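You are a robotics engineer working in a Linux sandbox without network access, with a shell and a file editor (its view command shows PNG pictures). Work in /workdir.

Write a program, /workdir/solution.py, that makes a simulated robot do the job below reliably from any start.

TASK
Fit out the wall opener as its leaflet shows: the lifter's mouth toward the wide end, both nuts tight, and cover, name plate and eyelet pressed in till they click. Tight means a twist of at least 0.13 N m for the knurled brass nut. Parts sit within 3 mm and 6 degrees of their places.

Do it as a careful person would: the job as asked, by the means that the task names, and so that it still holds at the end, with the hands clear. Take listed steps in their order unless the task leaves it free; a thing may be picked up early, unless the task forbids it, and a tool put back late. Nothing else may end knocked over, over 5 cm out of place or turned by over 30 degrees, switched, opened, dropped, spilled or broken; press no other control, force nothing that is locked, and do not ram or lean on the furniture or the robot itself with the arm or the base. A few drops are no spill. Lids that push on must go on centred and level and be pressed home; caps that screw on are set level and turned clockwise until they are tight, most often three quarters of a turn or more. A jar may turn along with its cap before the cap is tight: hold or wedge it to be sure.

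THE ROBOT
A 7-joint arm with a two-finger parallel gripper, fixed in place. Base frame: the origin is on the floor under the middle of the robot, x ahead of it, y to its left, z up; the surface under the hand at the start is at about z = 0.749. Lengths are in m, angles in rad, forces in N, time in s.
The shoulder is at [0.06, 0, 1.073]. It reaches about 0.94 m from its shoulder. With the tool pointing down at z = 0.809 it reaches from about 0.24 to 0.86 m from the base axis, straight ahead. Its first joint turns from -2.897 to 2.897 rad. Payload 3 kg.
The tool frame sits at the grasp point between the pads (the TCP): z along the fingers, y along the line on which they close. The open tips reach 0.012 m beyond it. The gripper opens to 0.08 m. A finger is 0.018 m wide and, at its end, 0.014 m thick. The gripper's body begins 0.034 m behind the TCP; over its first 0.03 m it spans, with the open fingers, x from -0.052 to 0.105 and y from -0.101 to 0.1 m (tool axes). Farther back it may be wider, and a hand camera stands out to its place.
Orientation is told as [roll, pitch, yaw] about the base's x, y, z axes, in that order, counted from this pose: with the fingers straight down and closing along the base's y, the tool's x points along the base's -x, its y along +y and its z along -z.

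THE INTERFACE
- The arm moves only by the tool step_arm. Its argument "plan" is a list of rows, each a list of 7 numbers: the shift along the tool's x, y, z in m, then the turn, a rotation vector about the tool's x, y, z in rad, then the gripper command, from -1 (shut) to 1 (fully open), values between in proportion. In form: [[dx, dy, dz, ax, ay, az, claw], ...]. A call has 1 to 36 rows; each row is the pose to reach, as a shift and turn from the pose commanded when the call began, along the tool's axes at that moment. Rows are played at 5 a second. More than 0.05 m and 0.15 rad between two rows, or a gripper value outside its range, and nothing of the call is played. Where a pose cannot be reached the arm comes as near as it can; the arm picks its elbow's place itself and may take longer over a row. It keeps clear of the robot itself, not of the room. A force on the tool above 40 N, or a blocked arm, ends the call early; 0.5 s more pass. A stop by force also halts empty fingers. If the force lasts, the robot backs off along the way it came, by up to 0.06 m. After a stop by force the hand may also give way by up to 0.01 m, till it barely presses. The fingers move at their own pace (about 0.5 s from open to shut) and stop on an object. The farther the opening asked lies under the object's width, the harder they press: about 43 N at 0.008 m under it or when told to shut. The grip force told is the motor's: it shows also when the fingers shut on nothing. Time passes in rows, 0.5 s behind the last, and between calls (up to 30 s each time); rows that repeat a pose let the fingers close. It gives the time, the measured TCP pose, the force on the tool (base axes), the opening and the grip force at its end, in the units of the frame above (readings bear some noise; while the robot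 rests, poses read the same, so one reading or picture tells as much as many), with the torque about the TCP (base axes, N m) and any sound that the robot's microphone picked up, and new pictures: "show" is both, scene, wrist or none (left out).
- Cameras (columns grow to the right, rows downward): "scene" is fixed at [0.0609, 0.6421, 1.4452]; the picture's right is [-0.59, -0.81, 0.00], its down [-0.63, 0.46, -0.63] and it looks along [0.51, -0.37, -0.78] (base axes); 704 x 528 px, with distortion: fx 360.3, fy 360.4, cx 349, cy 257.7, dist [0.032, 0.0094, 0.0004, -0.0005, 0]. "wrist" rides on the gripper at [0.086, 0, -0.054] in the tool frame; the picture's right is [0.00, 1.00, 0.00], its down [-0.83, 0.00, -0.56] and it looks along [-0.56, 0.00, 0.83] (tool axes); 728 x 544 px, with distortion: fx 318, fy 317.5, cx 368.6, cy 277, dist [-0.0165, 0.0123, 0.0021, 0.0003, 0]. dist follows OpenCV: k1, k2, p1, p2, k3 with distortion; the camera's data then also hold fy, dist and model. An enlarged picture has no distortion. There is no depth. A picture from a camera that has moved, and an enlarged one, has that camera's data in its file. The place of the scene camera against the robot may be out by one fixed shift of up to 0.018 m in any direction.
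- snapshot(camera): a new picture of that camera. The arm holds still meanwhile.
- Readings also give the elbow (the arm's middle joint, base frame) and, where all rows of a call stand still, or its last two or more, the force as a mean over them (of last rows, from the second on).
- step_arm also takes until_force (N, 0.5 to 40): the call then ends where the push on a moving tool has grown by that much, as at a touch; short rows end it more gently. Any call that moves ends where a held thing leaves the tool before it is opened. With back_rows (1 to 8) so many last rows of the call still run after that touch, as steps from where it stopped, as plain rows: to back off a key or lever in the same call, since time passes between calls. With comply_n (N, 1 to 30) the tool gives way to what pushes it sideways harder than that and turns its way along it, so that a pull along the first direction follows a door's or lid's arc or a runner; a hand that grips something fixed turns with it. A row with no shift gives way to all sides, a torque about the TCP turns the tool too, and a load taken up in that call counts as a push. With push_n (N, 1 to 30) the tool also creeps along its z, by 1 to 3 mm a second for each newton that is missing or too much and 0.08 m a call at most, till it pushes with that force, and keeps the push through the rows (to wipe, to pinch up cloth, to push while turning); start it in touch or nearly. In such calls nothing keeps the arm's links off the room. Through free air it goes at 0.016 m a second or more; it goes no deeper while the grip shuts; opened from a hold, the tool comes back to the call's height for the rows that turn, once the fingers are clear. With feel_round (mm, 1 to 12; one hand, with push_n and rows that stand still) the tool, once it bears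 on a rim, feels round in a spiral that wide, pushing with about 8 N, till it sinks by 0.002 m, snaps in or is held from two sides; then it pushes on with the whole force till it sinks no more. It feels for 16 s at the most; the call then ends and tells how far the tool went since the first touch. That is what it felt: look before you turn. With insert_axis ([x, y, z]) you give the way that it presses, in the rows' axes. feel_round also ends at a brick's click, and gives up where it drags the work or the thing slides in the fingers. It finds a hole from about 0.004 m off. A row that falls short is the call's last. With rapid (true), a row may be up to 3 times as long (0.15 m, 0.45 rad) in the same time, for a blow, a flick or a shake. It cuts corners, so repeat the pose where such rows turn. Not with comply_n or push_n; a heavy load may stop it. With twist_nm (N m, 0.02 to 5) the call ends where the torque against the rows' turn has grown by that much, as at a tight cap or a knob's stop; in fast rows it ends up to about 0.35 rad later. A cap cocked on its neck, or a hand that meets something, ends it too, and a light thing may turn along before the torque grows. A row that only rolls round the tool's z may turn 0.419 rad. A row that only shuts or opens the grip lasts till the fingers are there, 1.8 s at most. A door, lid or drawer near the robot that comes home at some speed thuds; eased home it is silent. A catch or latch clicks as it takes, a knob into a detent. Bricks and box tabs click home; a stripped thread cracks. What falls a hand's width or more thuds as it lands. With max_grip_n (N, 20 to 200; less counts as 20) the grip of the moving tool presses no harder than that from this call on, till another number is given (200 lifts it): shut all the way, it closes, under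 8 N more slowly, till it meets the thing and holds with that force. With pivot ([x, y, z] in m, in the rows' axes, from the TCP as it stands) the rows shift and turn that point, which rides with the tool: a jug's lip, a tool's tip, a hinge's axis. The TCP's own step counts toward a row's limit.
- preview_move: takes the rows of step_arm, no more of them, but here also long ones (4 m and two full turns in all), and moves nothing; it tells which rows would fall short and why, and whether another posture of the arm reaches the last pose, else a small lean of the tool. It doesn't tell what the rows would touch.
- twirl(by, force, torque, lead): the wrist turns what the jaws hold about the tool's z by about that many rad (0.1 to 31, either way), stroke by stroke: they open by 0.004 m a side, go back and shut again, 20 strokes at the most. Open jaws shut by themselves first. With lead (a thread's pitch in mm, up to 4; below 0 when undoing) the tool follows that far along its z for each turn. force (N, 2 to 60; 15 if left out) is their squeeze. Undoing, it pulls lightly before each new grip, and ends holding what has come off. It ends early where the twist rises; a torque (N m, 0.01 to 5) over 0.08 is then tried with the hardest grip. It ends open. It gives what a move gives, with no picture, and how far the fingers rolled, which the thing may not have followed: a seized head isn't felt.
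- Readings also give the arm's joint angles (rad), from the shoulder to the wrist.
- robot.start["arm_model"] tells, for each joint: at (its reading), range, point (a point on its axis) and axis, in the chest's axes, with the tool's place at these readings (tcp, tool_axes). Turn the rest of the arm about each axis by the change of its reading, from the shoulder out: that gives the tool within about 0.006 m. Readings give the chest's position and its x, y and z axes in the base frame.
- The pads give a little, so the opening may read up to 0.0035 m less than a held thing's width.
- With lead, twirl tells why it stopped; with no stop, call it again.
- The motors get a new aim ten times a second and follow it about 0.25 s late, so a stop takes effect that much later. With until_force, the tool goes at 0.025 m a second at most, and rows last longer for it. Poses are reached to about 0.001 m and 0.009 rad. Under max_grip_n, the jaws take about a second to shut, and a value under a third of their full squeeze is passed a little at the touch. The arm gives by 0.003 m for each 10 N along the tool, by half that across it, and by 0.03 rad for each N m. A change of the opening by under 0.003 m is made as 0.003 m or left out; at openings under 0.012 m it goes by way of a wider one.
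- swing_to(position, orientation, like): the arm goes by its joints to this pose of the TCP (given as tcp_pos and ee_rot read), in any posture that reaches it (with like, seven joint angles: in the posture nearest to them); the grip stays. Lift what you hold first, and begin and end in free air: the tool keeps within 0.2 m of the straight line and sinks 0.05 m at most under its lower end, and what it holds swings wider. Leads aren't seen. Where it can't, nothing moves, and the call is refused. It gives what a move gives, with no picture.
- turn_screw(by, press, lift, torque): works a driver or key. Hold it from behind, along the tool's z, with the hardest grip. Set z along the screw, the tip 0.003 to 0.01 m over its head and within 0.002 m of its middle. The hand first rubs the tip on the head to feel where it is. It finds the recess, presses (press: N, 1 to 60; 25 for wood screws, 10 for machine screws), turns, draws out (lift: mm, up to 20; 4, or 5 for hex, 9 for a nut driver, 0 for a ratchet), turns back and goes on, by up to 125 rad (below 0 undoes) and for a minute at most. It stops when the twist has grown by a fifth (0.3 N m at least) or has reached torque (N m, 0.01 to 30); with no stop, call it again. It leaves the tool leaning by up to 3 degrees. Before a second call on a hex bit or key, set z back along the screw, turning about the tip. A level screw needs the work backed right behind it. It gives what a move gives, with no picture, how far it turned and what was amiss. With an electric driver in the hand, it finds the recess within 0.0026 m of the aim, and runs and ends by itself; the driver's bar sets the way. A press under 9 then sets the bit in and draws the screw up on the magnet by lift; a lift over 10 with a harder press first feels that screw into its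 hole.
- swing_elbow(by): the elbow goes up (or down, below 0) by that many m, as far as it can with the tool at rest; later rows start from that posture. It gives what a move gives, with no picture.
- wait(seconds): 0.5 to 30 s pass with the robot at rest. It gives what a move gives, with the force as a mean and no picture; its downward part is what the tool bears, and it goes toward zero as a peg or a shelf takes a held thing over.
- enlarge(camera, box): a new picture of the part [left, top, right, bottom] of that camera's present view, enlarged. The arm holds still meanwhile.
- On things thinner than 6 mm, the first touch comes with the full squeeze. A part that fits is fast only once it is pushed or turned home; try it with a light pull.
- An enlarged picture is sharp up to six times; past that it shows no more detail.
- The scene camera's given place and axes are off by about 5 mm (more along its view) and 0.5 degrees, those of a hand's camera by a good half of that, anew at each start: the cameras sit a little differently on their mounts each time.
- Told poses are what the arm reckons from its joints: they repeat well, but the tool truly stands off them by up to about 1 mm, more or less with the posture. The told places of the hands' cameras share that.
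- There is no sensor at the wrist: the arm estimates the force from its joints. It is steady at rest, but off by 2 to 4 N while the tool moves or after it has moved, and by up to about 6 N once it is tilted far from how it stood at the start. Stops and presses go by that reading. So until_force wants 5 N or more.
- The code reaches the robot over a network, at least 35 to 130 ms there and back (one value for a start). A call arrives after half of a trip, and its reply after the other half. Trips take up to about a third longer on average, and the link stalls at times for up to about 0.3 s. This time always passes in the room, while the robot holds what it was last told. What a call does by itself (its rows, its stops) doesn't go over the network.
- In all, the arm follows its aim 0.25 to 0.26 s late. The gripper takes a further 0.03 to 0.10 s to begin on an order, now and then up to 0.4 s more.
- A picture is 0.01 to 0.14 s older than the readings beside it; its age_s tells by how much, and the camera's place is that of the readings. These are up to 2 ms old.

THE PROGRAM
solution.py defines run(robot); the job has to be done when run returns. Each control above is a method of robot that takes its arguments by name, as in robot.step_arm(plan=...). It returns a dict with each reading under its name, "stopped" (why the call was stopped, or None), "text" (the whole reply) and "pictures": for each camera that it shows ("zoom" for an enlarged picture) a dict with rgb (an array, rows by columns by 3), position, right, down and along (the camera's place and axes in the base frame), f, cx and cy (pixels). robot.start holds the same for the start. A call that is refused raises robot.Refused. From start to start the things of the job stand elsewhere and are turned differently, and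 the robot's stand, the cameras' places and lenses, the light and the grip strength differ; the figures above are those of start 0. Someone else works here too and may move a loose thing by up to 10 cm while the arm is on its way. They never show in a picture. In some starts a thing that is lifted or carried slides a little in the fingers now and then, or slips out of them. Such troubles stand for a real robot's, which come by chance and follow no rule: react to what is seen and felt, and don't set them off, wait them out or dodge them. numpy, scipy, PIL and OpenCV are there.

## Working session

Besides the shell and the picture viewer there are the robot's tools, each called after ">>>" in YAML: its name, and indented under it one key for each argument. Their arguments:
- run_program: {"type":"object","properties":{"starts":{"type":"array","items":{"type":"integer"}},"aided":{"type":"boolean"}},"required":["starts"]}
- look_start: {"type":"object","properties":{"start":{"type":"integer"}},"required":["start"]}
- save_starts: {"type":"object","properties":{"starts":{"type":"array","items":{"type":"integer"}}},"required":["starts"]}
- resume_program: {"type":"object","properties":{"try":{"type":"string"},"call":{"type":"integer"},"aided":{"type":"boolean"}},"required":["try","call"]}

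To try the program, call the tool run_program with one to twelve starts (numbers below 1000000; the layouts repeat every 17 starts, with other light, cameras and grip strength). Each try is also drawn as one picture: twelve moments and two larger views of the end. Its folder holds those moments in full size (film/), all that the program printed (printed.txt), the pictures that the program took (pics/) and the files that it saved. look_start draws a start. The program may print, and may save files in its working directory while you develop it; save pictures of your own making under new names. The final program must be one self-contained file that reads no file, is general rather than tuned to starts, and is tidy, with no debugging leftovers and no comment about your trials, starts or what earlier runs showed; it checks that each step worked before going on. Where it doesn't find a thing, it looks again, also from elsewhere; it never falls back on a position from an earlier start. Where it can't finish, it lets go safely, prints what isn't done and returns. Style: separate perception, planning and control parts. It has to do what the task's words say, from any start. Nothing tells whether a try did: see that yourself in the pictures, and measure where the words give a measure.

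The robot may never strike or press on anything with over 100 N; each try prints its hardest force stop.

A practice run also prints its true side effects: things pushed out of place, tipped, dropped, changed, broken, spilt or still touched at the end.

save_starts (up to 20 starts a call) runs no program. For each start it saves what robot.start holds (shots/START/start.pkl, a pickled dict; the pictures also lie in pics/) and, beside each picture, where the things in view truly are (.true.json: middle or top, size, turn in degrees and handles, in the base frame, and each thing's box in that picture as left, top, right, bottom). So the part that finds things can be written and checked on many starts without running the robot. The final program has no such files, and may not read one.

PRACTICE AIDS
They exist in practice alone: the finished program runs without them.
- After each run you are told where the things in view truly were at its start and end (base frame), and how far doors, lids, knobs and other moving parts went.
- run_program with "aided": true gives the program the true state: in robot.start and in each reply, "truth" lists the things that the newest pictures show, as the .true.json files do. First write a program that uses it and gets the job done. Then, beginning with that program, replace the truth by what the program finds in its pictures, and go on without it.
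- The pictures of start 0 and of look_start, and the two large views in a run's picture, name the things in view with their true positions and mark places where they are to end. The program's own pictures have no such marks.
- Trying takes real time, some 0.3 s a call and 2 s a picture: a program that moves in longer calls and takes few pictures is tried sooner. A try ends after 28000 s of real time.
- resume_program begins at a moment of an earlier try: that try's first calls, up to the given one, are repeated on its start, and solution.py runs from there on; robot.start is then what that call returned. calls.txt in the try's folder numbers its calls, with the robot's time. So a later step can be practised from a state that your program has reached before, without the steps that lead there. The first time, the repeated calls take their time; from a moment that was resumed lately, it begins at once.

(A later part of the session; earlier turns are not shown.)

View /workdir/tmp/m0.png

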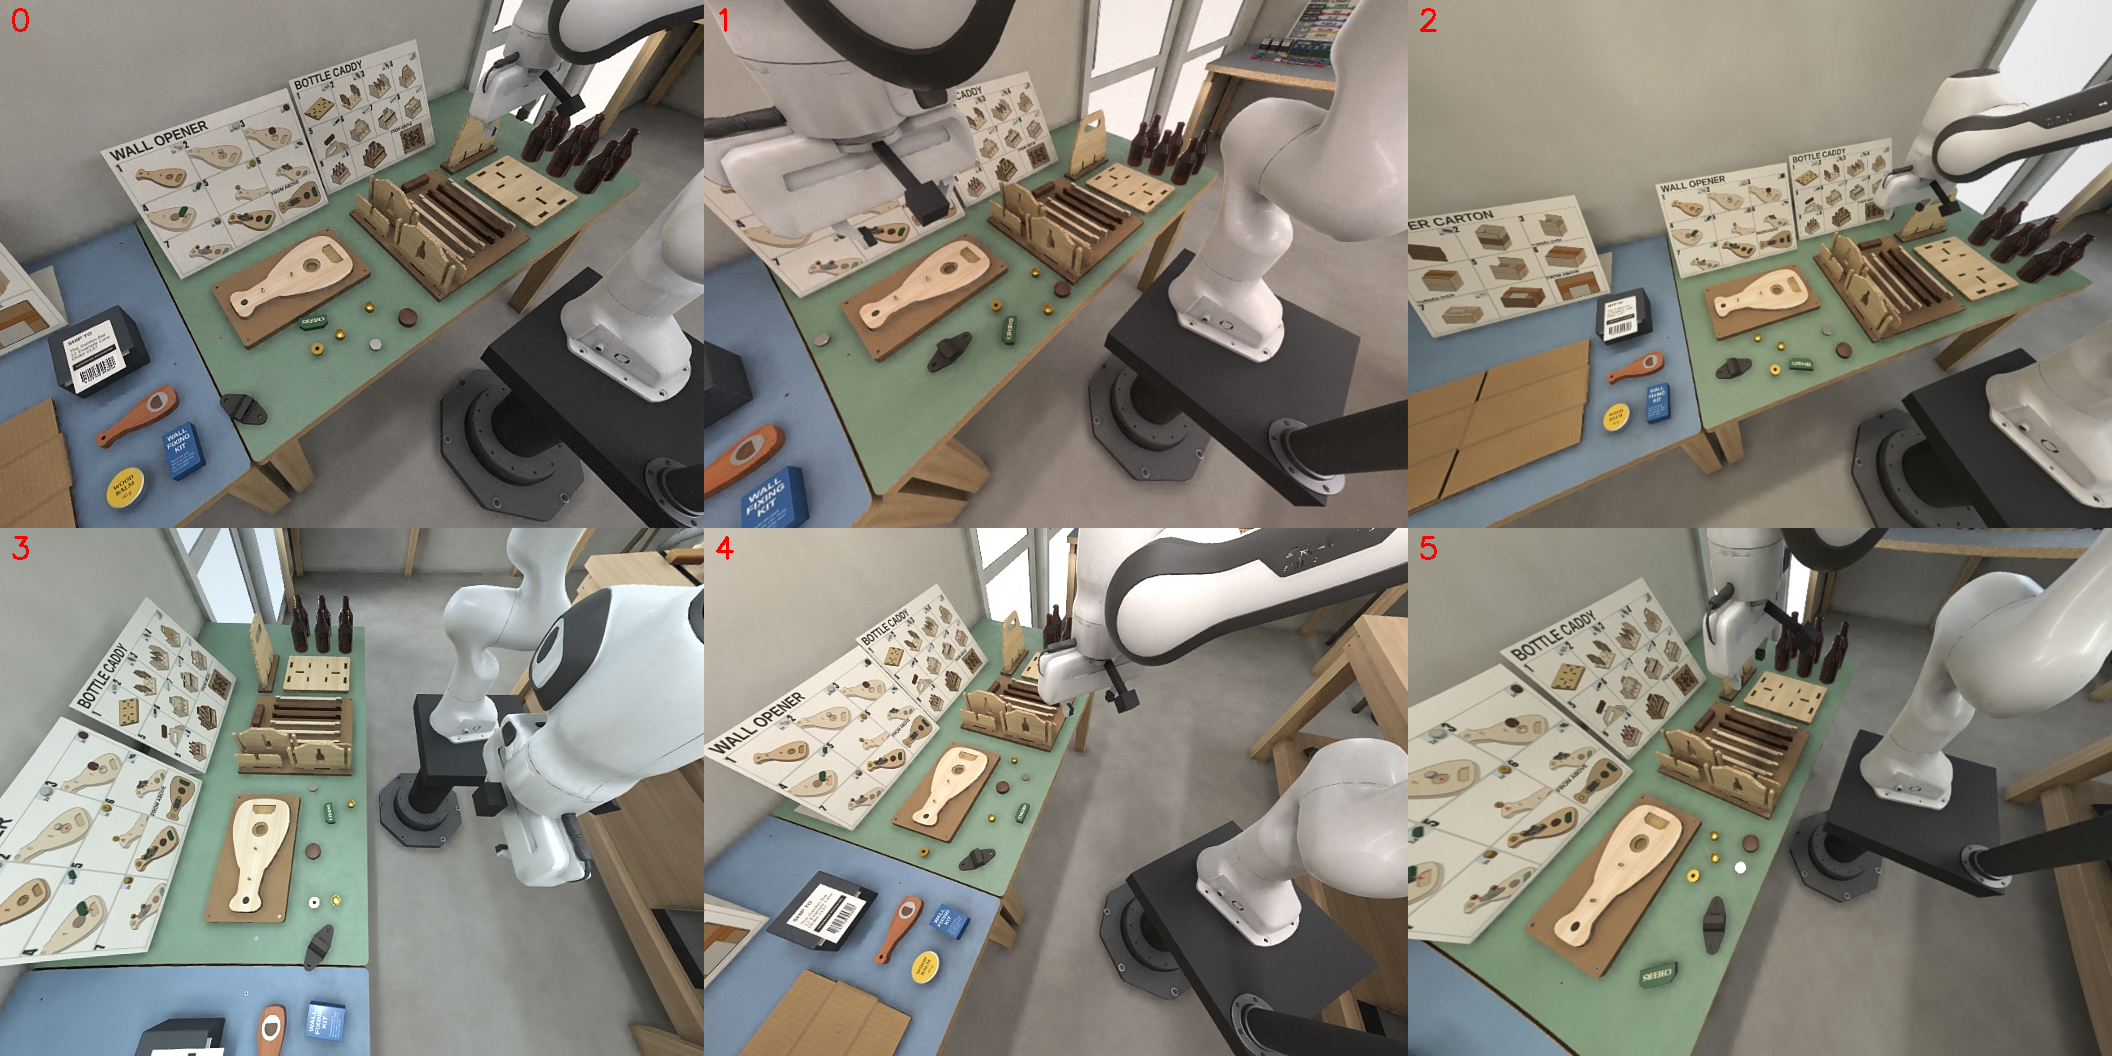

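View /workdir/tmp/m1.png

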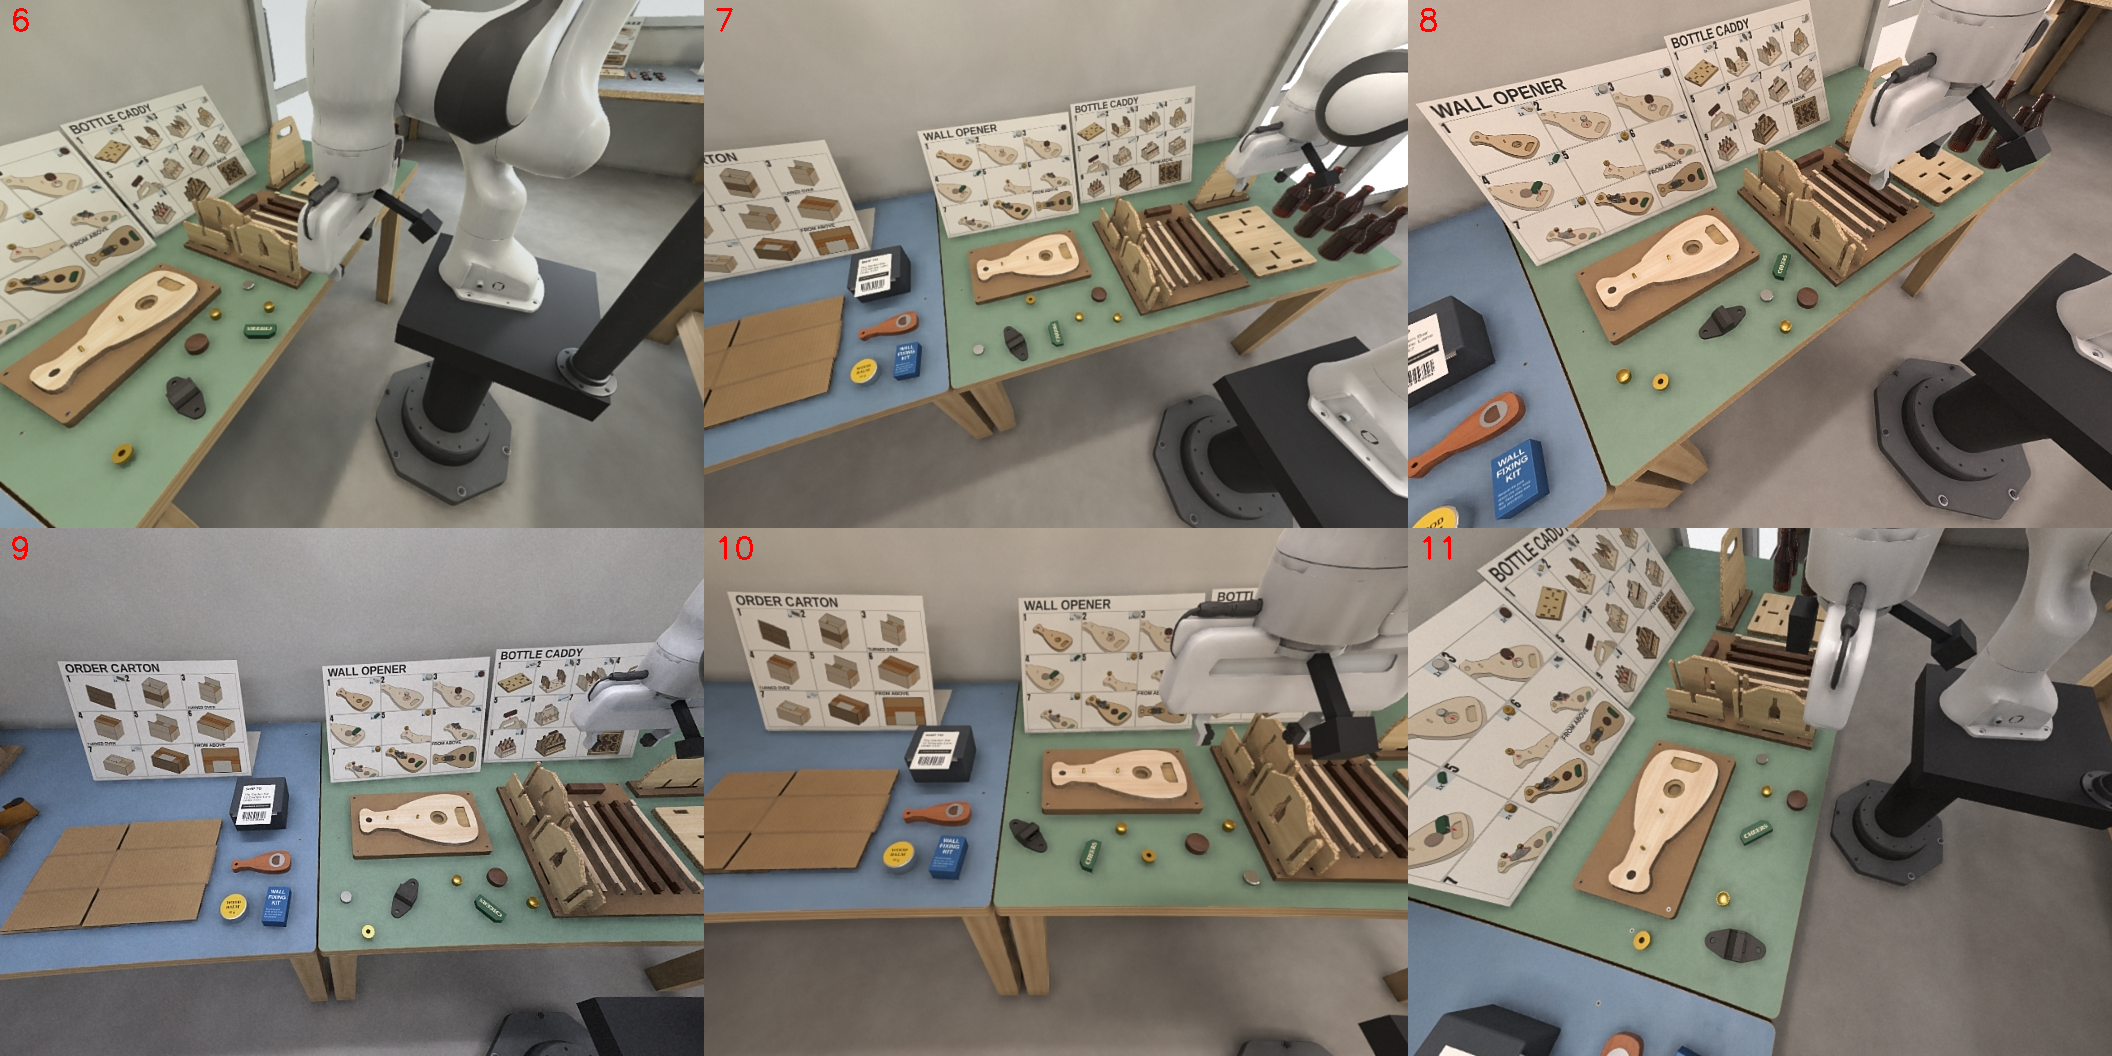

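View /workdir/tmp/m2.png

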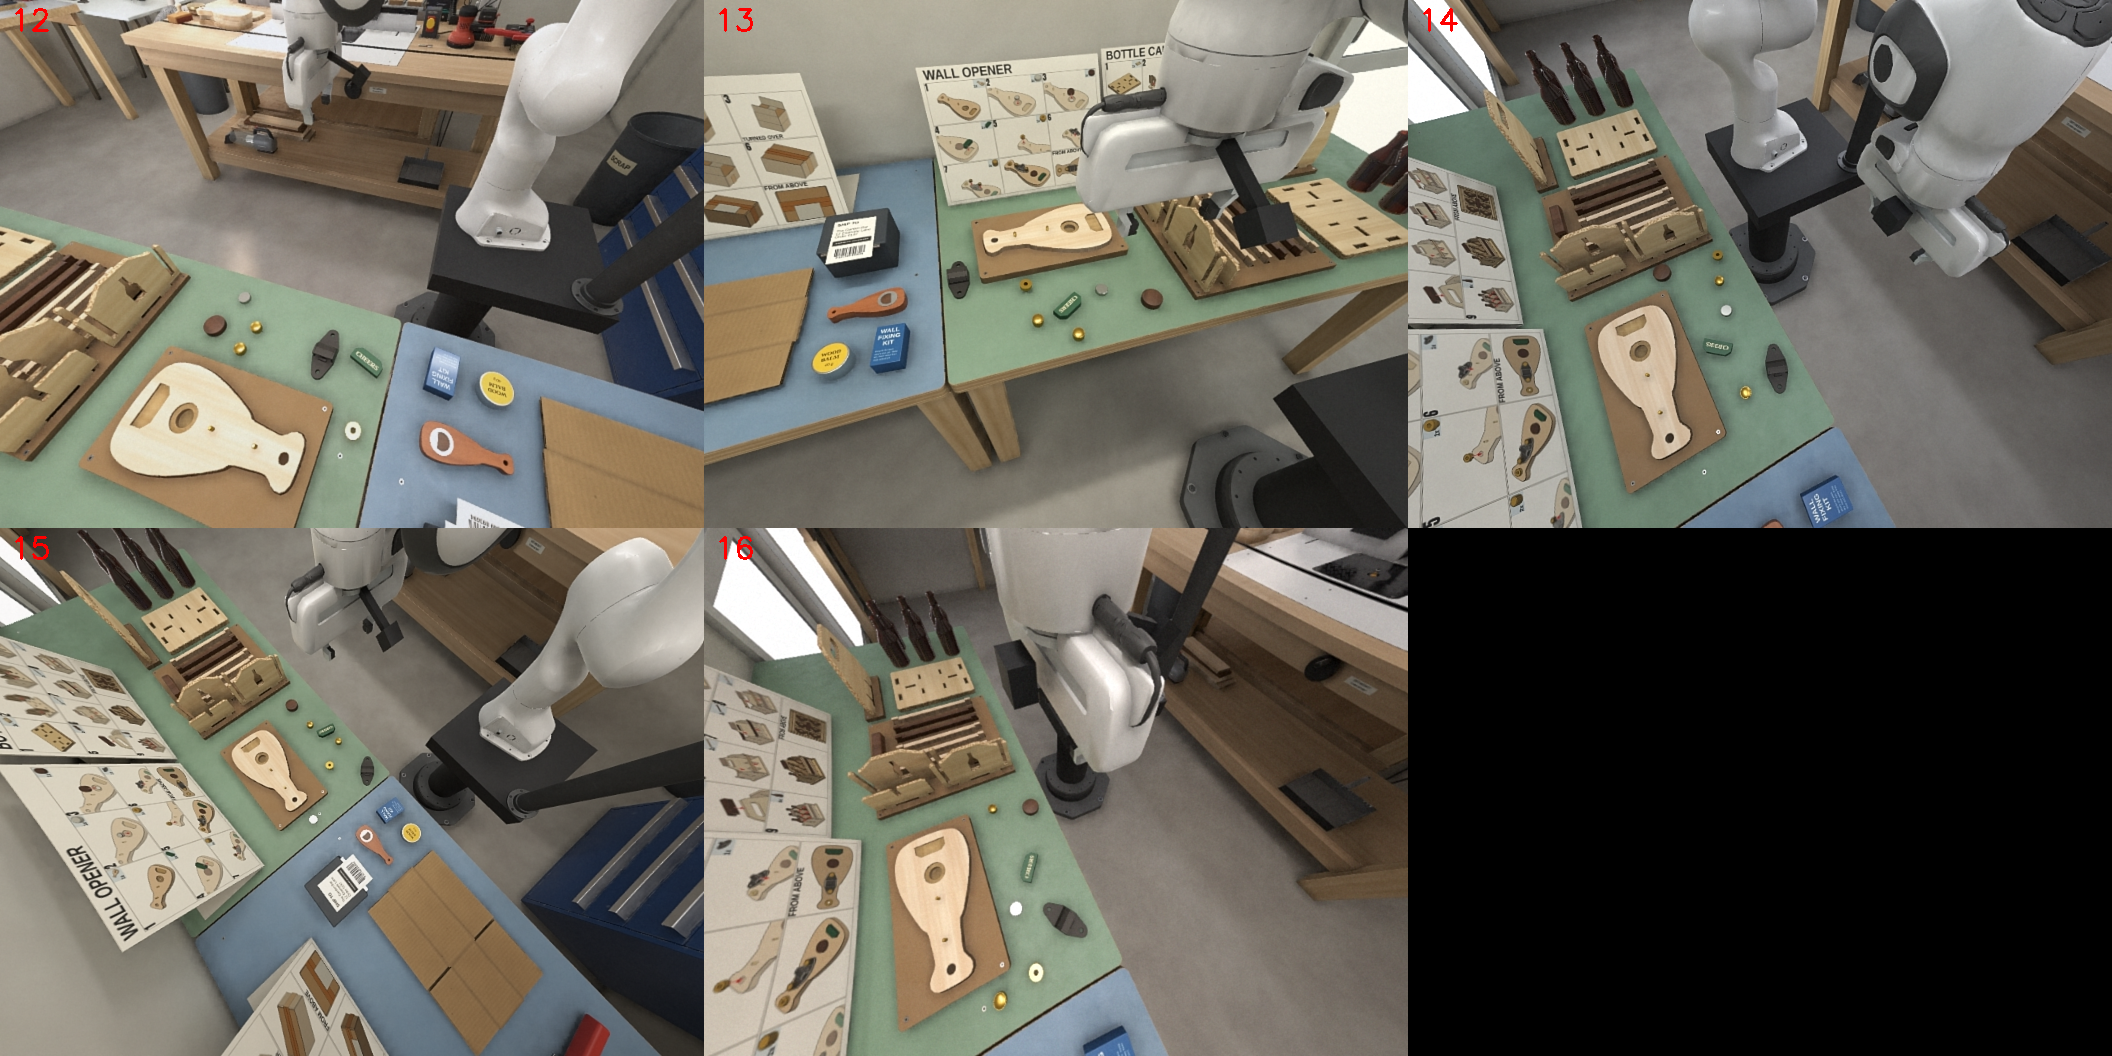

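```bash
cd /workdir; cat > solution.py <<'E'
import numpy as np, json, cv2
from scipy.spatial.transform import Rotation as Rot
R0=np.diag([-1.,1,-1])
def Rof(e): return Rot.from_euler('xyz',e).as_matrix()@R0
class A:
    def __init__(s,r):
        s.r=r; s.p=np.array(r.start['tcp_pos']); s.R=Rof(r.start['ee_rot']); s.g=1
    def go(s,p,R,show=None,**k):
        p=np.array(p,float)
        d=s.R.T@(p-s.p); w=Rot.from_matrix(s.R.T@R).as_rotvec()
        n=int(max(1,np.ceil(np.linalg.norm(d)/0.04),np.ceil(np.linalg.norm(w)/0.14)))
        rows=[list(d*(i+1)/n)+list(w*(i+1)/n)+[s.g] for i in range(n)]
        rows+=[rows[-1]]*2
        if show: k['show']=show
        o=s.r.step_arm(plan=rows,**k); s.p=p; s.R=R
        print(o['text']); print(p)
        return o
def run(robot):
    print(json.dumps(robot.start.get('truth')))
    a=A(robot)
    o=robot.enlarge(camera='scene',box=[95,80,335,280]); print(o['text'],o.keys())
    print({k:v for k,v in o['pictures']['zoom'].items() if k!='rgb'})
    a.go([0.5,0.46,1.05],Rof([0,-0.5,0]),show='both')
    for b in ([180,100,370,240],[360,100,550,240],[180,230,370,370],[360,230,550,370]):
        o=robot.enlarge(camera='wrist',box=b)
    o=a.go([0.53,0.46,0.95],Rof([0,0,0]),show='both')
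    print(json.dumps(o.get('truth')))
    o=a.go([0.47,0.46,0.95],Rof([0,0.59,0]),show='both')
    print(json.dumps(o.get('truth')))
E
```

```text
(no output)
```

>>> run_program:
  starts: [0]
  aided: true

```text
start 0: the program ran to its end; ended at 7 s after 8 calls; force stops 0; side effects: none; picture: runs/003_start0/film.png
truly, at the start (base frame, m): pot magnet middle [0.297, 0.403, 0.745], turned 110.0 degrees; hooded iron lifter middle [0.342, 0.674, 0.752], turned -149.0 degrees; walnut magnet cover middle [0.305, 0.309, 0.748], turned -168.0 degrees; green name plate middle [0.412, 0.479, 0.747], turned -25.0 degrees; brass hanging eyelet middle [0.355, 0.505, 0.748], turned 86.0 degrees; knurled brass nut middle [0.372, 0.36, 0.748], turned -114.0 degrees; knurled brass nut middle [0.356, 0.449, 0.748], turned 123.0 degrees; caddy end panel middle [0.385, 0.205, 0.808], turned 0.0 degrees; caddy cross divider middle [0.363, 0.16, 0.779], turned 0.0 degrees; pine slat middle [0.45, 0.04, 0.758], turned -90.0 degrees; pine slat middle [0.45, 0.078, 0.758], turned -90.0 degrees; walnut slat middle [0.45, 0.003, 0.758], turned -90.0 degrees; caddy end panel middle [0.543, 0.16, 0.808], turned 0.0 degrees; pine slat middle [0.45, 0.115, 0.758], turned -90.0 degrees; walnut slat middle [0.45, -0.035, 0.758], turned -90.0 degrees; pine slat middle [0.45, -0.072, 0.758], turned -90.0 degrees
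truly, at the end (base frame, m): pot magnet middle [0.297, 0.403, 0.745], turned 110.0 degrees; hooded iron lifter middle [0.342, 0.674, 0.752], turned -149.0 degrees; walnut magnet cover middle [0.305, 0.309, 0.748], turned -168.0 degrees; green name plate middle [0.412, 0.479, 0.747], turned -25.0 degrees; brass hanging eyelet middle [0.355, 0.505, 0.748], turned 86.0 degrees; knurled brass nut middle [0.372, 0.36, 0.748], turned -114.0 degrees; knurled brass nut middle [0.356, 0.449, 0.748], turned 123.0 degrees; opener plaque middle [0.53, 0.46, 0.766], turned -90.0 degrees; caddy end panel middle [0.385, 0.205, 0.808], turned 0.0 degrees; caddy cross divider middle [0.565, 0.205, 0.779], turned 0.0 degrees; leaflet middle [0.792, 0.459, 0.873], turned -88.0 degrees; caddy end panel middle [0.543, 0.16, 0.808], turned 0.0 degrees; caddy cross divider middle [0.363, 0.16, 0.779], turned 0.0 degrees; pine slat middle [0.45, 0.115, 0.758], turned -90.0 degrees; blue fixings pack middle [0.335, 0.78, 0.755], turned -95.0 degrees; cherry pocket opener middle [0.435, 0.825, 0.749], turned -87.0 degrees
n about the tool's z of: [1.396, -5.061]
chest position: [0.0, 0.0, 1.073]
chest axes: [[1.0, 0.0, 0.0], [0.0, 1.0, 0.0], [0.0, 0.0, 1.0]]
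[0.47 0.46 0.95]
[{"name": "pot magnet", "centre": [0.297, 0.403, 0.745], "size": [0.025, 0.025, 0.01], "yaw": 110.0, "tilt": 0, "foot_top_z": [0.74, 0.75]}, {"name": "hooded iron lifter", "centre": [0.342, 0.674, 0.752], "size": [0.096, 0.042, 0.024], "yaw": -149.0, "tilt": 0, "foot_top_z": [0.74, 0.764]}, {"name": "walnut magnet cover", "centre": [0.305, 0.309, 0.748], "size": [0.04, 0.04, 0.016], "yaw": -168.0, "tilt": 0, "foot_top_z": [0.74, 0.756]}, {"name": "green name plate", "centre": [0.412, 0.479, 0.747], "size": [0.026, 0.06, 0.014], "yaw": -25.0, "tilt": 0, "foot_top_z": [0.74, 0.754]}, {"name": "brass hanging eyelet", "centre": [0.355, 0.505, 0.748], "size": [0.024, 0.024, 0.016], "yaw": 86.0, "tilt": 0, "foot_top_z": [0.74, 0.756]}, {"name": "knurled brass nut", "centre": [0.372, 0.36, 0.748], "size": [0.021, 0.02, 0.017], "yaw": -114.0, "tilt": 0, "foot_top_z": [0.74, 0.757]}, {"name": "knurled brass nut", "centre": [0.356, 0.449, 0.748], "size": [0.021, 0.02, 0.017], "yaw": 123.0, "tilt": 0, "foot_top_z": [0.74, 0.757]}, {"name": "opener plaque", "centre": [0.53, 0.46, 0.766], "size": [0.28, 0.146, 0.032], "yaw": -90.0, "tilt": 0, "foot_top_z": [0.75, 0.782]}, {"name": "caddy end panel", "centre": [0.385, 0.205, 0.808], "size": [0.176, 0.009, 0.127], "yaw": 0.0, "tilt": 0, "foot_top_z": [0.745, 0.872]}, {"name": "caddy cross divider", "centre": [0.565, 0.205, 0.779], "size": [0.131, 0.006, 0.069], "yaw": 0.0, "tilt": 0, "foot_top_z": [0.745, 0.814]}, {"name": "leaflet", "centre": [0.792, 0.459, 0.873], "size": [0.42, 0.193, 0.265], "yaw": -88.0, "tilt": 0, "foot_top_z": [0.74, 1.005]}, {"name": "caddy end panel", "centre": [0.543, 0.16, 0.808], "size": [0.176, 0.009, 0.127], "yaw": 0.0, "tilt": 0, "foot_top_z": [0.745, 0.872]}, {"name": "caddy cross divider",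 "centre": [0.363, 0.16, 0.779], "size": [0.131, 0.006, 0.069], "yaw": 0.0, "tilt": 0, "foot_top_z": [0.745, 0.814]}, {"name": "pine slat", "centre": [0.45, 0.115, 0.758], "size": [0.012, 0.228, 0.026], "yaw": -90.0, "tilt": 0, "foot_top_z": [0.745, 0.771]}, {"name": "blue fixings pack", "centre": [0.335, 0.78, 0.755], "size": [0.045, 0.07, 0.03], "yaw": -95.0, "tilt": 0, "foot_top_z": [0.74, 0.77]}, {"name": "cherry pocket opener", "centre": [0.435, 0.825, 0.749], "size": [0.128, 0.049, 0.019], "yaw": -87.0, "tilt": 0, "foot_top_z": [0.74, 0.759]}]
```

```bash
cd /workdir; ls -R runs/003_start0; cut -c1-400 runs/003_start0/printed.txt | head -70; cat runs/003_start0/calls.txt | cut -c1-200
```

```text
runs/003_start0:
calls.txt
film
film.png
pics
printed.txt
solution.py

runs/003_start0/film:
00_0s.png
01_0s.png
02_3s.png
03_3s.png
04_3s.png
05_5s.png
06_5s.png
07_7s.png
08_7s.png
09_7s.png
10_7s.png
11_7s.png

runs/003_start0/pics:
000_scene.json
000_scene.png
000_wrist.json
000_wrist.png
001_zoom.json
001_zoom.png
002_scene.json
002_scene.png
002_wrist.json
002_wrist.png
003_zoom.json
003_zoom.png
004_zoom.json
004_zoom.png
005_zoom.json
005_zoom.png
006_zoom.json
006_zoom.png
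007_scene.json
007_scene.png
007_wrist.json
007_wrist.png
008_scene.json
008_scene.png
008_wrist.json
008_wrist.png
[{"name": "pot magnet", "centre": [0.297, 0.403, 0.745], "size": [0.025, 0.025, 0.01], "yaw": 110.0, "tilt": 0, "foot_top_z": [0.74, 0.75]}, {"name": "hooded iron lifter", "centre": [0.342, 0.674, 0.752], "size": [0.096, 0.042, 0.024], "yaw": -149.0, "tilt": 0, "foot_top_z": [0.74, 0.764]}, {"name": "walnut magnet cover", "centre": [0.305, 0.309, 0.748], "size": [0.04, 0.04, 0.016], "yaw": -168.0,
2.64 times; it has an f, cx and cy of its own dict_keys(['stopped', 'text', '2.64 times; it has an f, cx and cy of its own', 'truth', 'pictures'])
{'position': array([0.0609, 0.6421, 1.4452]), 'right': array([-0.5876, -0.8092,  0.    ]), 'down': array([-0.631 ,  0.4582, -0.6261]), 'along': array([ 0.5066, -0.3679, -0.7798]), 'f': 952.6, 'cx': 699.7, 'cy': 465.9, 'age_s': 0.085}
clock: 3.2
tcp_pos: [0.5003, 0.4598, 1.0493]
ee_rot: [0.002, -0.497, -0.002]
contact_force: [-1.7, 0.1, -1.7]
mean force: [-1.3, 0.87, -1.33]
ft_torque: [0.01, -0.41, -0.03]
finger_gap: 0.08
grip_force: 0.0
joint angles: [0.307, 0.19, 0.59, 2.012, -0.726, 0.766, 1.356]
elbow: [0.1668, 0.0818, 1.3699]
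joints allow a turn about the tool's z of: [0.698, -5.236]
chest position: [0.0, 0.0, 1.073]
chest axes: [[1.0, 0.0, 0.0], [0.0, 1.0, 0.0], [0.0, 0.0, 1.0]]
[0.5  0.46 1.05]
clock: 5.3
tcp_pos: [0.5299, 0.4595, 0.9495]
ee_rot: [-0.002, 0.005, 0.003]
contact_force: [-0.2, 0.4, 0.4]
mean force: [0.52, 0.54, 0.1]
ft_torque: [0.09, -0.01, -0.01]
finger_gap: 0.08
grip_force: 0.1
joint angles: [0.232, 0.546, 0.627, 1.744, -0.374, 0.981, 0.998]
elbow: [0.2641, 0.0979, 1.308]
joints allow a turn about the tool's z of: [1.222, -5.061]
chest position: [0.0, 0.0, 1.073]
chest axes: [[1.0, 0.0, 0.0], [0.0, 1.0, 0.0], [0.0, 0.0, 1.0]]
[0.53 0.46 0.95]
[{"name": "pot magnet", "centre": [0.297, 0.403, 0.745], "size": [0.025, 0.025, 0.01], "yaw": 110.0, "tilt": 0, "foot_top_z": [0.74, 0.75]}, {"name": "hooded iron lifter", "centre": [0.342, 0.674, 0.752], "size": [0.096, 0.042, 0.024], "yaw": -149.0, "tilt": 0, "foot_top_z": [0.74, 0.764]}, {"name": "walnut magnet cover", "centre": [0.305, 0.309, 0.748], "size": [0.04, 0.04, 0.016], "yaw": -168.0,
clock: 7.3
tcp_pos: [0.4702, 0.4599, 0.9501]
ee_rot: [0.002, 0.588, 0.002]
contact_force: [1.8, -0.2, 1.1]
mean force: [1.22, -0.1, 1.13]
ft_torque: [0.24, 0.14, -0.13]
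finger_gap: 0.08
grip_force: 0.0
joint angles: [0.171, 0.733, 0.726, 1.515, -0.028, 1.45, 0.86]
elbow: [0.3039, 0.098, 1.2669]
joints allow a turn about the tool's z of: [1.396, -5.061]
chest position: [0.0, 0.0, 1.073]
chest axes: [[1.0, 0.0, 0.0], [0.0, 1.0, 0.0], [0.0, 0.0, 1.0]]
[0.47 0.46 0.95]
[{"name": "pot magnet", "centre": [0.297, 0.403, 0.745], "size": [0.025, 0.025, 0.01], "yaw": 110.0, "tilt": 0, "foot_top_z": [0.74, 0.75]}, {"name": "hooded iron lifter", "centre": [0.342, 0.674, 0.752], "size": [0.096, 0.042, 0.024], "yaw": -149.0, "tilt": 0, "foot_top_z": [0.74, 0.764]}, {"name": "walnut magnet cover", "centre": [0.305, 0.309, 0.748], "size": [0.04, 0.04, 0.016], "yaw": -168.0,
1 0.1 s enlarge
2 3.2 s step_arm
3 3.3 s enlarge
4 3.4 s enlarge
5 3.5 s enlarge
6 3.5 s enlarge
7 5.3 s step_arm
8 7.3 s step_arm
```

View /workdir/runs/003_start0/film.png

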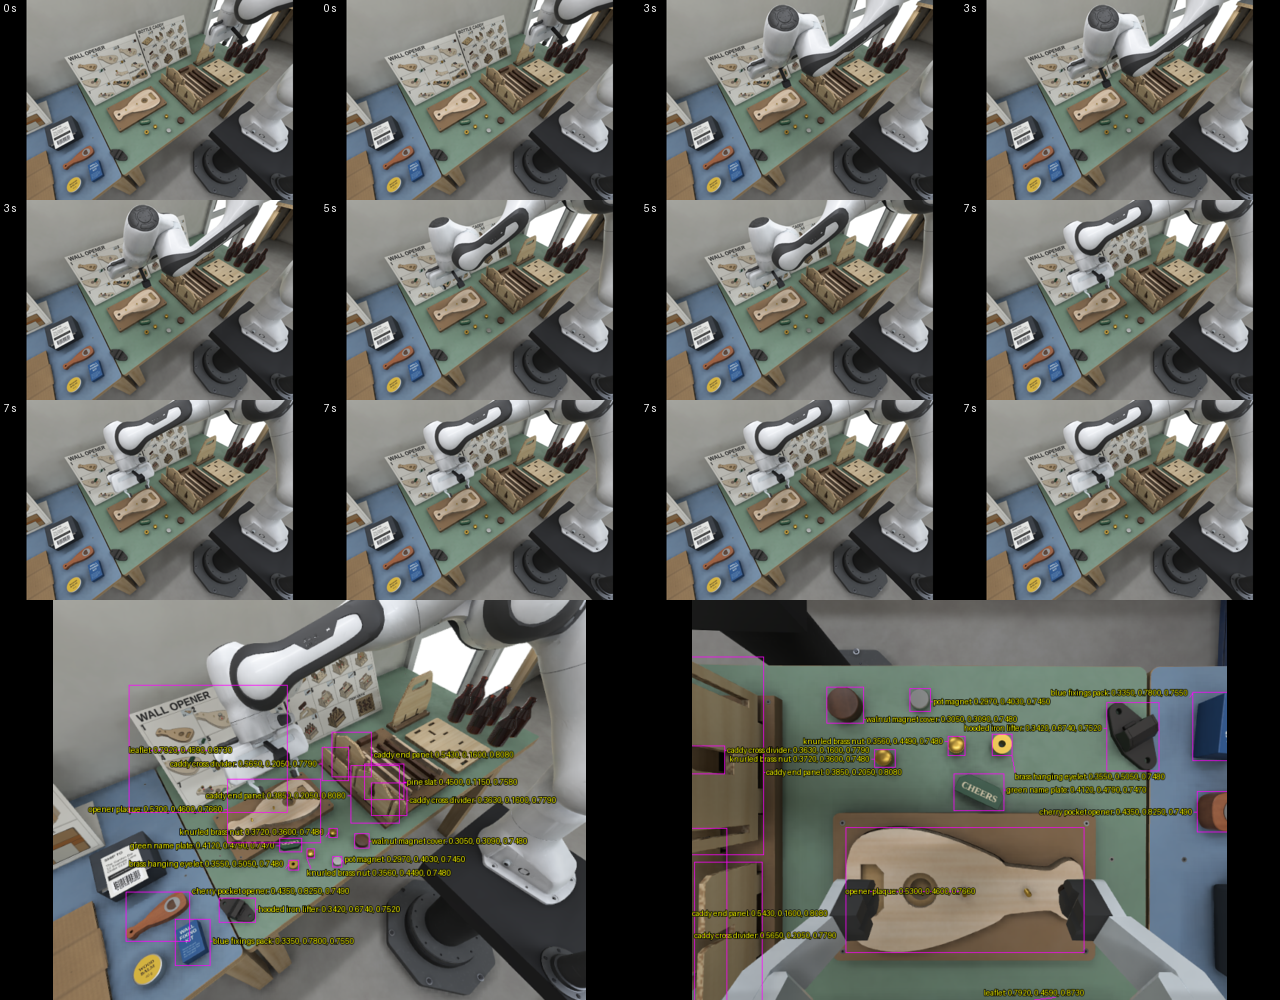

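```bash
cd /workdir; python3 -c "
import cv2,numpy as np
p='runs/003_start0/pics/'
ims=[cv2.imread(p+'%03d_zoom.png'%i) for i in (3,4,5,6)]
print([i.shape for i in ims])
a=np.vstack([np.hstack(ims[:2]),np.hstack(ims[2:])])[::-1,::-1]
cv2.imwrite('tmp/a.png',a)
"
```

```text
[(543, 728, 3), (543, 728, 3), (543, 728, 3), (543, 728, 3)]
```

View /workdir/tmp/a.png

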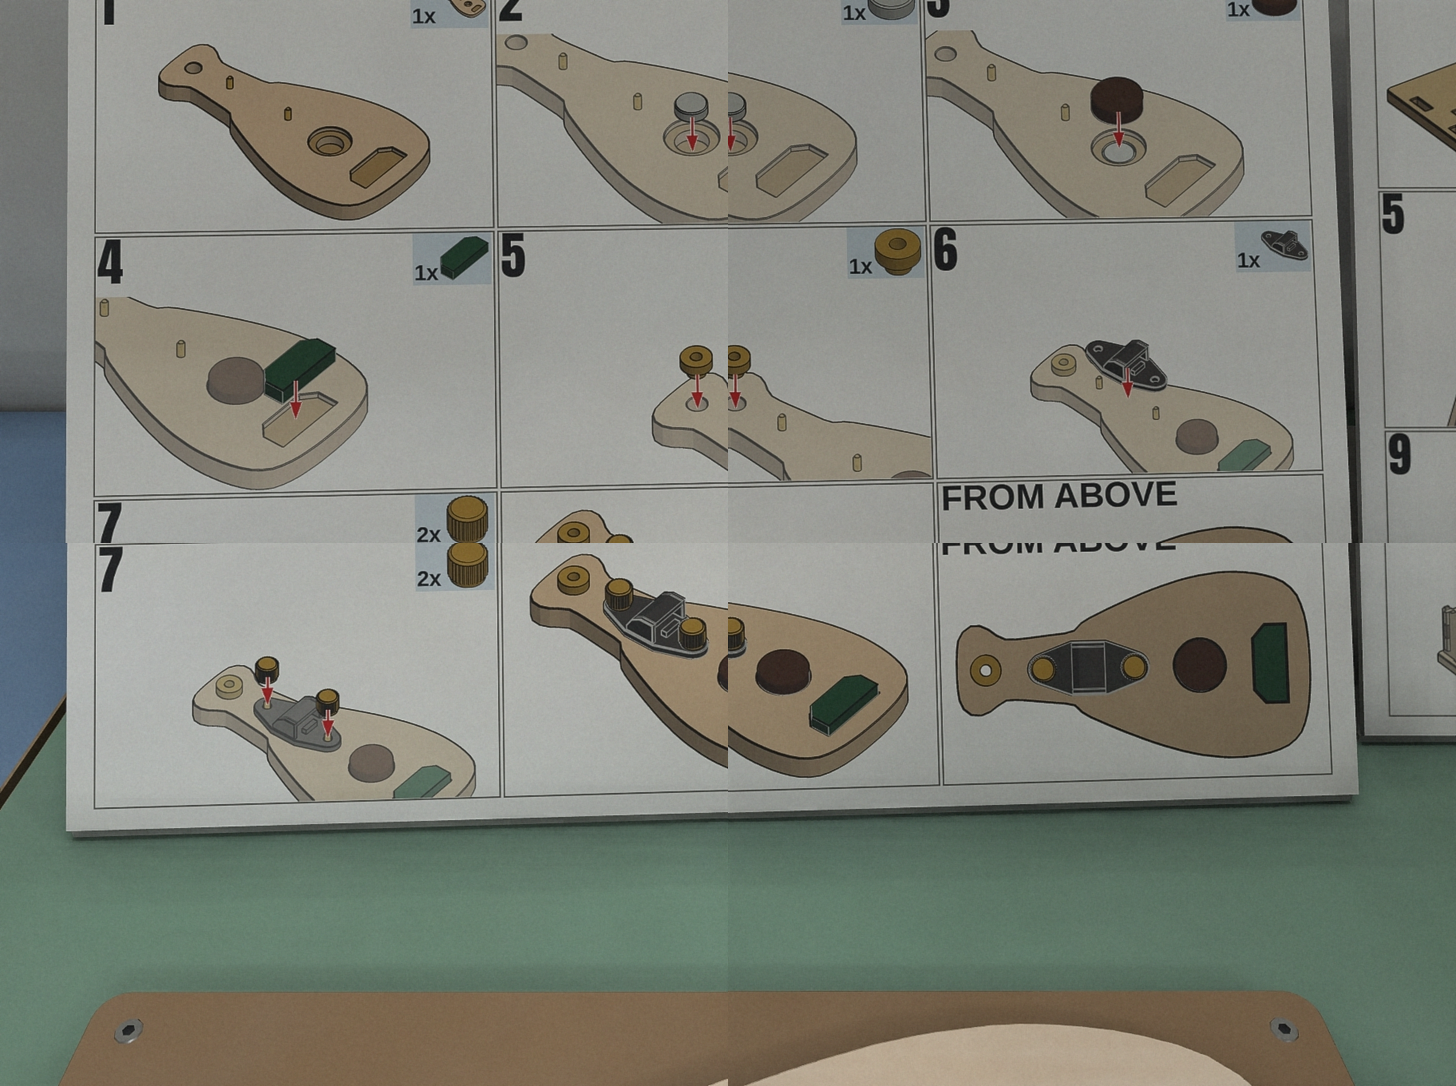

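View /workdir/runs/003_start0/pics/001_zoom.png

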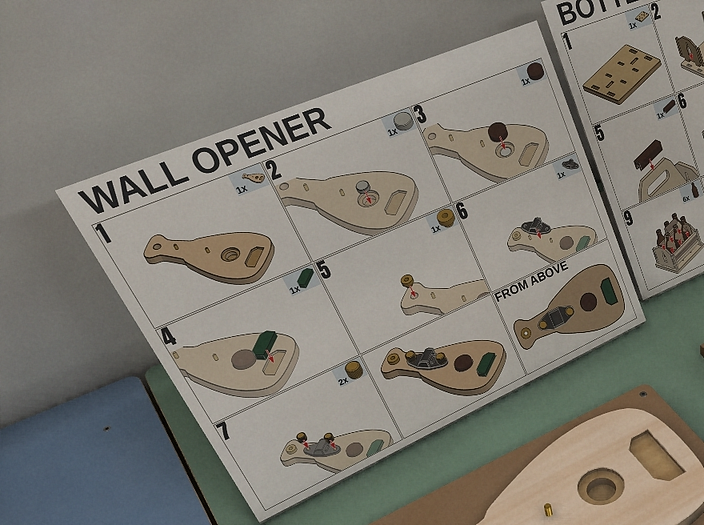

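```bash
cd /workdir; cat > solution.py <<'E'
import numpy as np, json, cv2
from scipy.spatial.transform import Rotation as Rot
R0=np.diag([-1.,1,-1])
def Rof(e): return Rot.from_euler('xyz',e).as_matrix()@R0
class A:
    def __init__(s,r):
        s.r=r; s.p=np.array(r.start['tcp_pos']); s.R=Rof(r.start['ee_rot']); s.g=1
    def go(s,p,R,show=None,**k):
        p=np.array(p,float)
        d=s.R.T@(p-s.p); w=Rot.from_matrix(s.R.T@R).as_rotvec()
        n=int(max(1,np.ceil(np.linalg.norm(d)/0.04),np.ceil(np.linalg.norm(w)/0.14)))
        rows=[list(d*(i+1)/n)+list(w*(i+1)/n)+[s.g] for i in range(n)]
        rows+=[rows[-1]]*3
        if show: k['show']=show
        o=s.r.step_arm(plan=rows,**k); s.p=p; s.R=R
        print(o['tcp_pos'],o['ee_rot'],p,o['stopped'])
        s.o=o
        return o
    def zoom(s,P,half):
        p=np.array(s.o['tcp_pos']); R=Rof(s.o['ee_rot'])
        c=p+R@np.array([0.086,0,-0.054]); 
        ax=R@np.array([[0,1,0],[-0.8285,0,-0.56],[-0.56,0,0.8285]]).T
        q=ax.T@(np.array(P)-c)
        u=368.6+318*q[0]/q[2]; v=277+318*q[1]/q[2]; h=318*half/q[2]
        o=s.r.enlarge(camera='wrist',box=[int(max(0,u-h*1.338)),int(max(0,v-h)),int(min(728,u+h*1.338)),int(min(544,v+h))])
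        print(o['text'])
    def top(s,P,dist,yaw=0):
        R=Rof([0,0.594,yaw])
        s.go(np.array(P)+[0,0,dist]-R@np.array([0.086,0,-0.054]),R)
def run(robot):
    T={}
    for t in robot.start['truth']: T.setdefault(t['name'],t)
    a=A(robot)
    a.go([0.5,0.46,1.0],Rof([0,0,0]))
    for y,h in((0.355,0.04),(0.415,0.03),(0.48,0.045),(0.575,0.03)):
        a.top([0.53,y,0.77],0.18); a.zoom([0.53,y,0.77],h)
        a.go([0.53,y,0.82],Rof([0,0,0])); a.zoom([0.53,y,0.77],h)
    a.go([0.45,0.46,0.92],Rof([0,0,0]))
    for n,h in(('hooded iron lifter',0.05),('green name plate',0.035),('brass hanging eyelet',0.02),('knurled brass nut',0.02),('pot magnet',0.02),('walnut magnet cover',0.03)):
        P=np.array(T[n]['centre'])
        a.top(P,0.18); a.zoom(P,h)
        for yaw in (0,1.57):
            a.go(P+[0,0,0.06 if 'cover' not in n else 0.12],Rof([0,0,yaw])); a.zoom(P,h)
        if 'lifter' in n:
            for yaw in (np.radians(31),np.radians(121),np.radians(211)):
                a.go(P+[0,0,0.04],Rof([0,0,yaw])); a.zoom(P,h)
            a.go(P+[0,0,0.1],Rof([0,0,1.57]))
        a.go(P+[0,0,0.17],Rof([0,0,0]))
E
```

```text
(no output)
```

>>> run_program:
  starts: [0]
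  aided: true

```text
start 0: the program ran to its end; ended at 108 s after 67 calls; force stops 1, the hardest at 40 N; side effects: none; picture: runs/004_start0/film.png
truly, at the start (base frame, m): pot magnet middle [0.297, 0.403, 0.745], turned 110.0 degrees; hooded iron lifter middle [0.342, 0.674, 0.752], turned -149.0 degrees; walnut magnet cover middle [0.305, 0.309, 0.748], turned -168.0 degrees; green name plate middle [0.412, 0.479, 0.747], turned -25.0 degrees; brass hanging eyelet middle [0.355, 0.505, 0.748], turned 86.0 degrees; knurled brass nut middle [0.372, 0.36, 0.748], turned -114.0 degrees; knurled brass nut middle [0.356, 0.449, 0.748], turned 123.0 degrees; caddy end panel middle [0.385, 0.205, 0.808], turned 0.0 degrees; caddy cross divider middle [0.363, 0.16, 0.779], turned 0.0 degrees; pine slat middle [0.45, 0.04, 0.758], turned -90.0 degrees; pine slat middle [0.45, 0.078, 0.758], turned -90.0 degrees; walnut slat middle [0.45, 0.003, 0.758], turned -90.0 degrees; caddy end panel middle [0.543, 0.16, 0.808], turned 0.0 degrees; pine slat middle [0.45, 0.115, 0.758], turned -90.0 degrees; walnut slat middle [0.45, -0.035, 0.758], turned -90.0 degrees; pine slat middle [0.45, -0.072, 0.758], turned -90.0 degrees
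truly, at the end (base frame, m): pot magnet middle [0.297, 0.403, 0.745], turned 110.0 degrees; hooded iron lifter middle [0.383, 0.627, 0.752], turned 3.0 degrees; walnut magnet cover middle [0.303, 0.31, 0.748], turned -166.0 degrees; green name plate middle [0.413, 0.48, 0.747], turned -25.0 degrees; brass hanging eyelet middle [0.355, 0.505, 0.748], turned 86.0 degrees; knurled brass nut middle [0.374, 0.361, 0.748], turned -118.0 degrees; knurled brass nut middle [0.382, 0.442, 0.748], turned 157.0 degrees; caddy end panel middle [0.385, 0.19, 0.809], turned 0.0 degrees; caddy cross divider middle [0.363, 0.16, 0.779], turned 0.0 degrees; pine slat middle [0.45, 0.115, 0.758], turned -90.0 degrees; caddy end panel middle [0.543, 0.16, 0.808], turned 0.0 degrees; pine slat middle [0.45, 0.078, 0.758], turned -90.0 degrees; caddy cross divider middle [0.565, 0.205, 0.779], turned 0.0 degrees; opener plaque middle [0.53, 0.46, 0.766], turned -90.0 degrees; pine slat middle [0.45, 0.04, 0.758], turned -90.0 degrees; walnut slat middle [0.45, 0.003, 0.758], turned -90.0 degrees
truly, parts that move: brown carton right bottom flap turns from 90 (shut) to 0 (open) degrees: -0 at the start, -0 to -0 on the way, -0 at the end; brown carton right wall turns from 90 (shut) to 0 (open) degrees: 2 at the start, 2 to 2 on the way, 2 at the end; brown carton right top flap turns from 90 (shut) to 0 (open) degrees: -0 at the start, -0 to -0 on the way, -0 at the end; brown carton back bottom flap turns from 90 (shut) to 0 (open) degrees: 0 at the start, 0 to 0 on the way, 0 at the end
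6471, 0.8043] [-0.161, 0.002, 1.567] [0.342 0.674 0.852] None
[0.3235, 0.6481, 0.8729] [-0.002, -0.162, 0.002] [0.342 0.674 0.922] None
[0.4468, 0.4524, 0.8043] [-0.002, 0.436, -0.003] [0.4530462  0.479      0.83411723] None
3.50 times; it has an f, cx and cy of its own
[0.4105, 0.4526, 0.7712] [-0.001, -0.162, 0.0] [0.412 0.479 0.807] None
2.70 times; it has an f, cx and cy of its own
[0.4107, 0.4523, 0.771] [-0.164, 0.002, 1.567] [0.412 0.479 0.807] None
3.09 times; it has an f, cx and cy of its own
[0.3928, 0.4525, 0.8795] [0.0, -0.161, -0.002] [0.412 0.479 0.917] None
[0.3905, 0.4784, 0.796] [0.0, 0.429, -0.004] [0.3960462  0.505      0.83511723] None
5.69 times; it has an f, cx and cy of its own
[0.3556, 0.4803, 0.77] [-0.011, -0.164, 0.002] [0.355 0.505 0.808] None
4.58 times; it has an f, cx and cy of its own
[0.3543, 0.4785, 0.7627] [-0.161, -0.003, 1.567] [0.355 0.505 0.808] None
5.10 times; it has an f, cx and cy of its own
[0.3364, 0.4787, 0.8718] [0.0, -0.164, 0.002] [0.355 0.505 0.918] None
[0.407, 0.3329, 0.7992] [0.003, 0.429, -0.001] [0.4130462  0.36       0.83511723] None
5.86 times; it has an f, cx and cy of its own
[0.3711, 0.3337, 0.7654] [-0.002, -0.166, -0.004] [0.372 0.36  0.808] None
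4.51 times; it has an f, cx and cy of its own
[0.3713, 0.3337, 0.7661] [-0.16, 0.002, 1.569] [0.372 0.36  0.808] None
5.22 times; it has an f, cx and cy of its own
[0.3527, 0.3335, 0.8747] [-0.002, -0.164, 0.0] [0.372 0.36  0.918] None
[0.3333, 0.3766, 0.7841] [0.003, 0.431, -0.002] [0.3380462  0.403      0.83211723] None
5.35 times; it has an f, cx and cy of its own
[0.3102, 0.3764, 0.7665] [-0.026, -0.037, 0.007] [0.297 0.403 0.805] stopped in row 6: the force on the tool passed its limit at 40 N (the readings are from after the stop); the commanded pose is now the measured one
4.33 times; it has an f, cx and cy of its own
[0.3099, 0.3767, 0.7664] [-0.033, 0.023, 1.573] [0.297 0.403 0.805] None
5.30 times; it has an f, cx and cy of its own
[0.3054, 0.3793, 0.8764] [-0.024, -0.042, 0.009] [0.297 0.403 0.915] None
[0.3582, 0.2846, 0.8008] [-0.033, 0.559, -0.014] [0.3460462  0.309      0.83511723] None
4.05 times; it has an f, cx and cy of its own
[0.316, 0.2845, 0.8318] [-0.026, -0.038, 0.009] [0.305 0.309 0.868] None
4.34 times; it has an f, cx and cy of its own
[0.3158, 0.2844, 0.8316] [-0.037, 0.017, 1.573] [0.305 0.309 0.868] None
5.01 times; it has an f, cx and cy of its own
[0.3144, 0.2855, 0.8817] [-0.019, -0.037, 0.007] [0.305 0.309 0.918] None
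```

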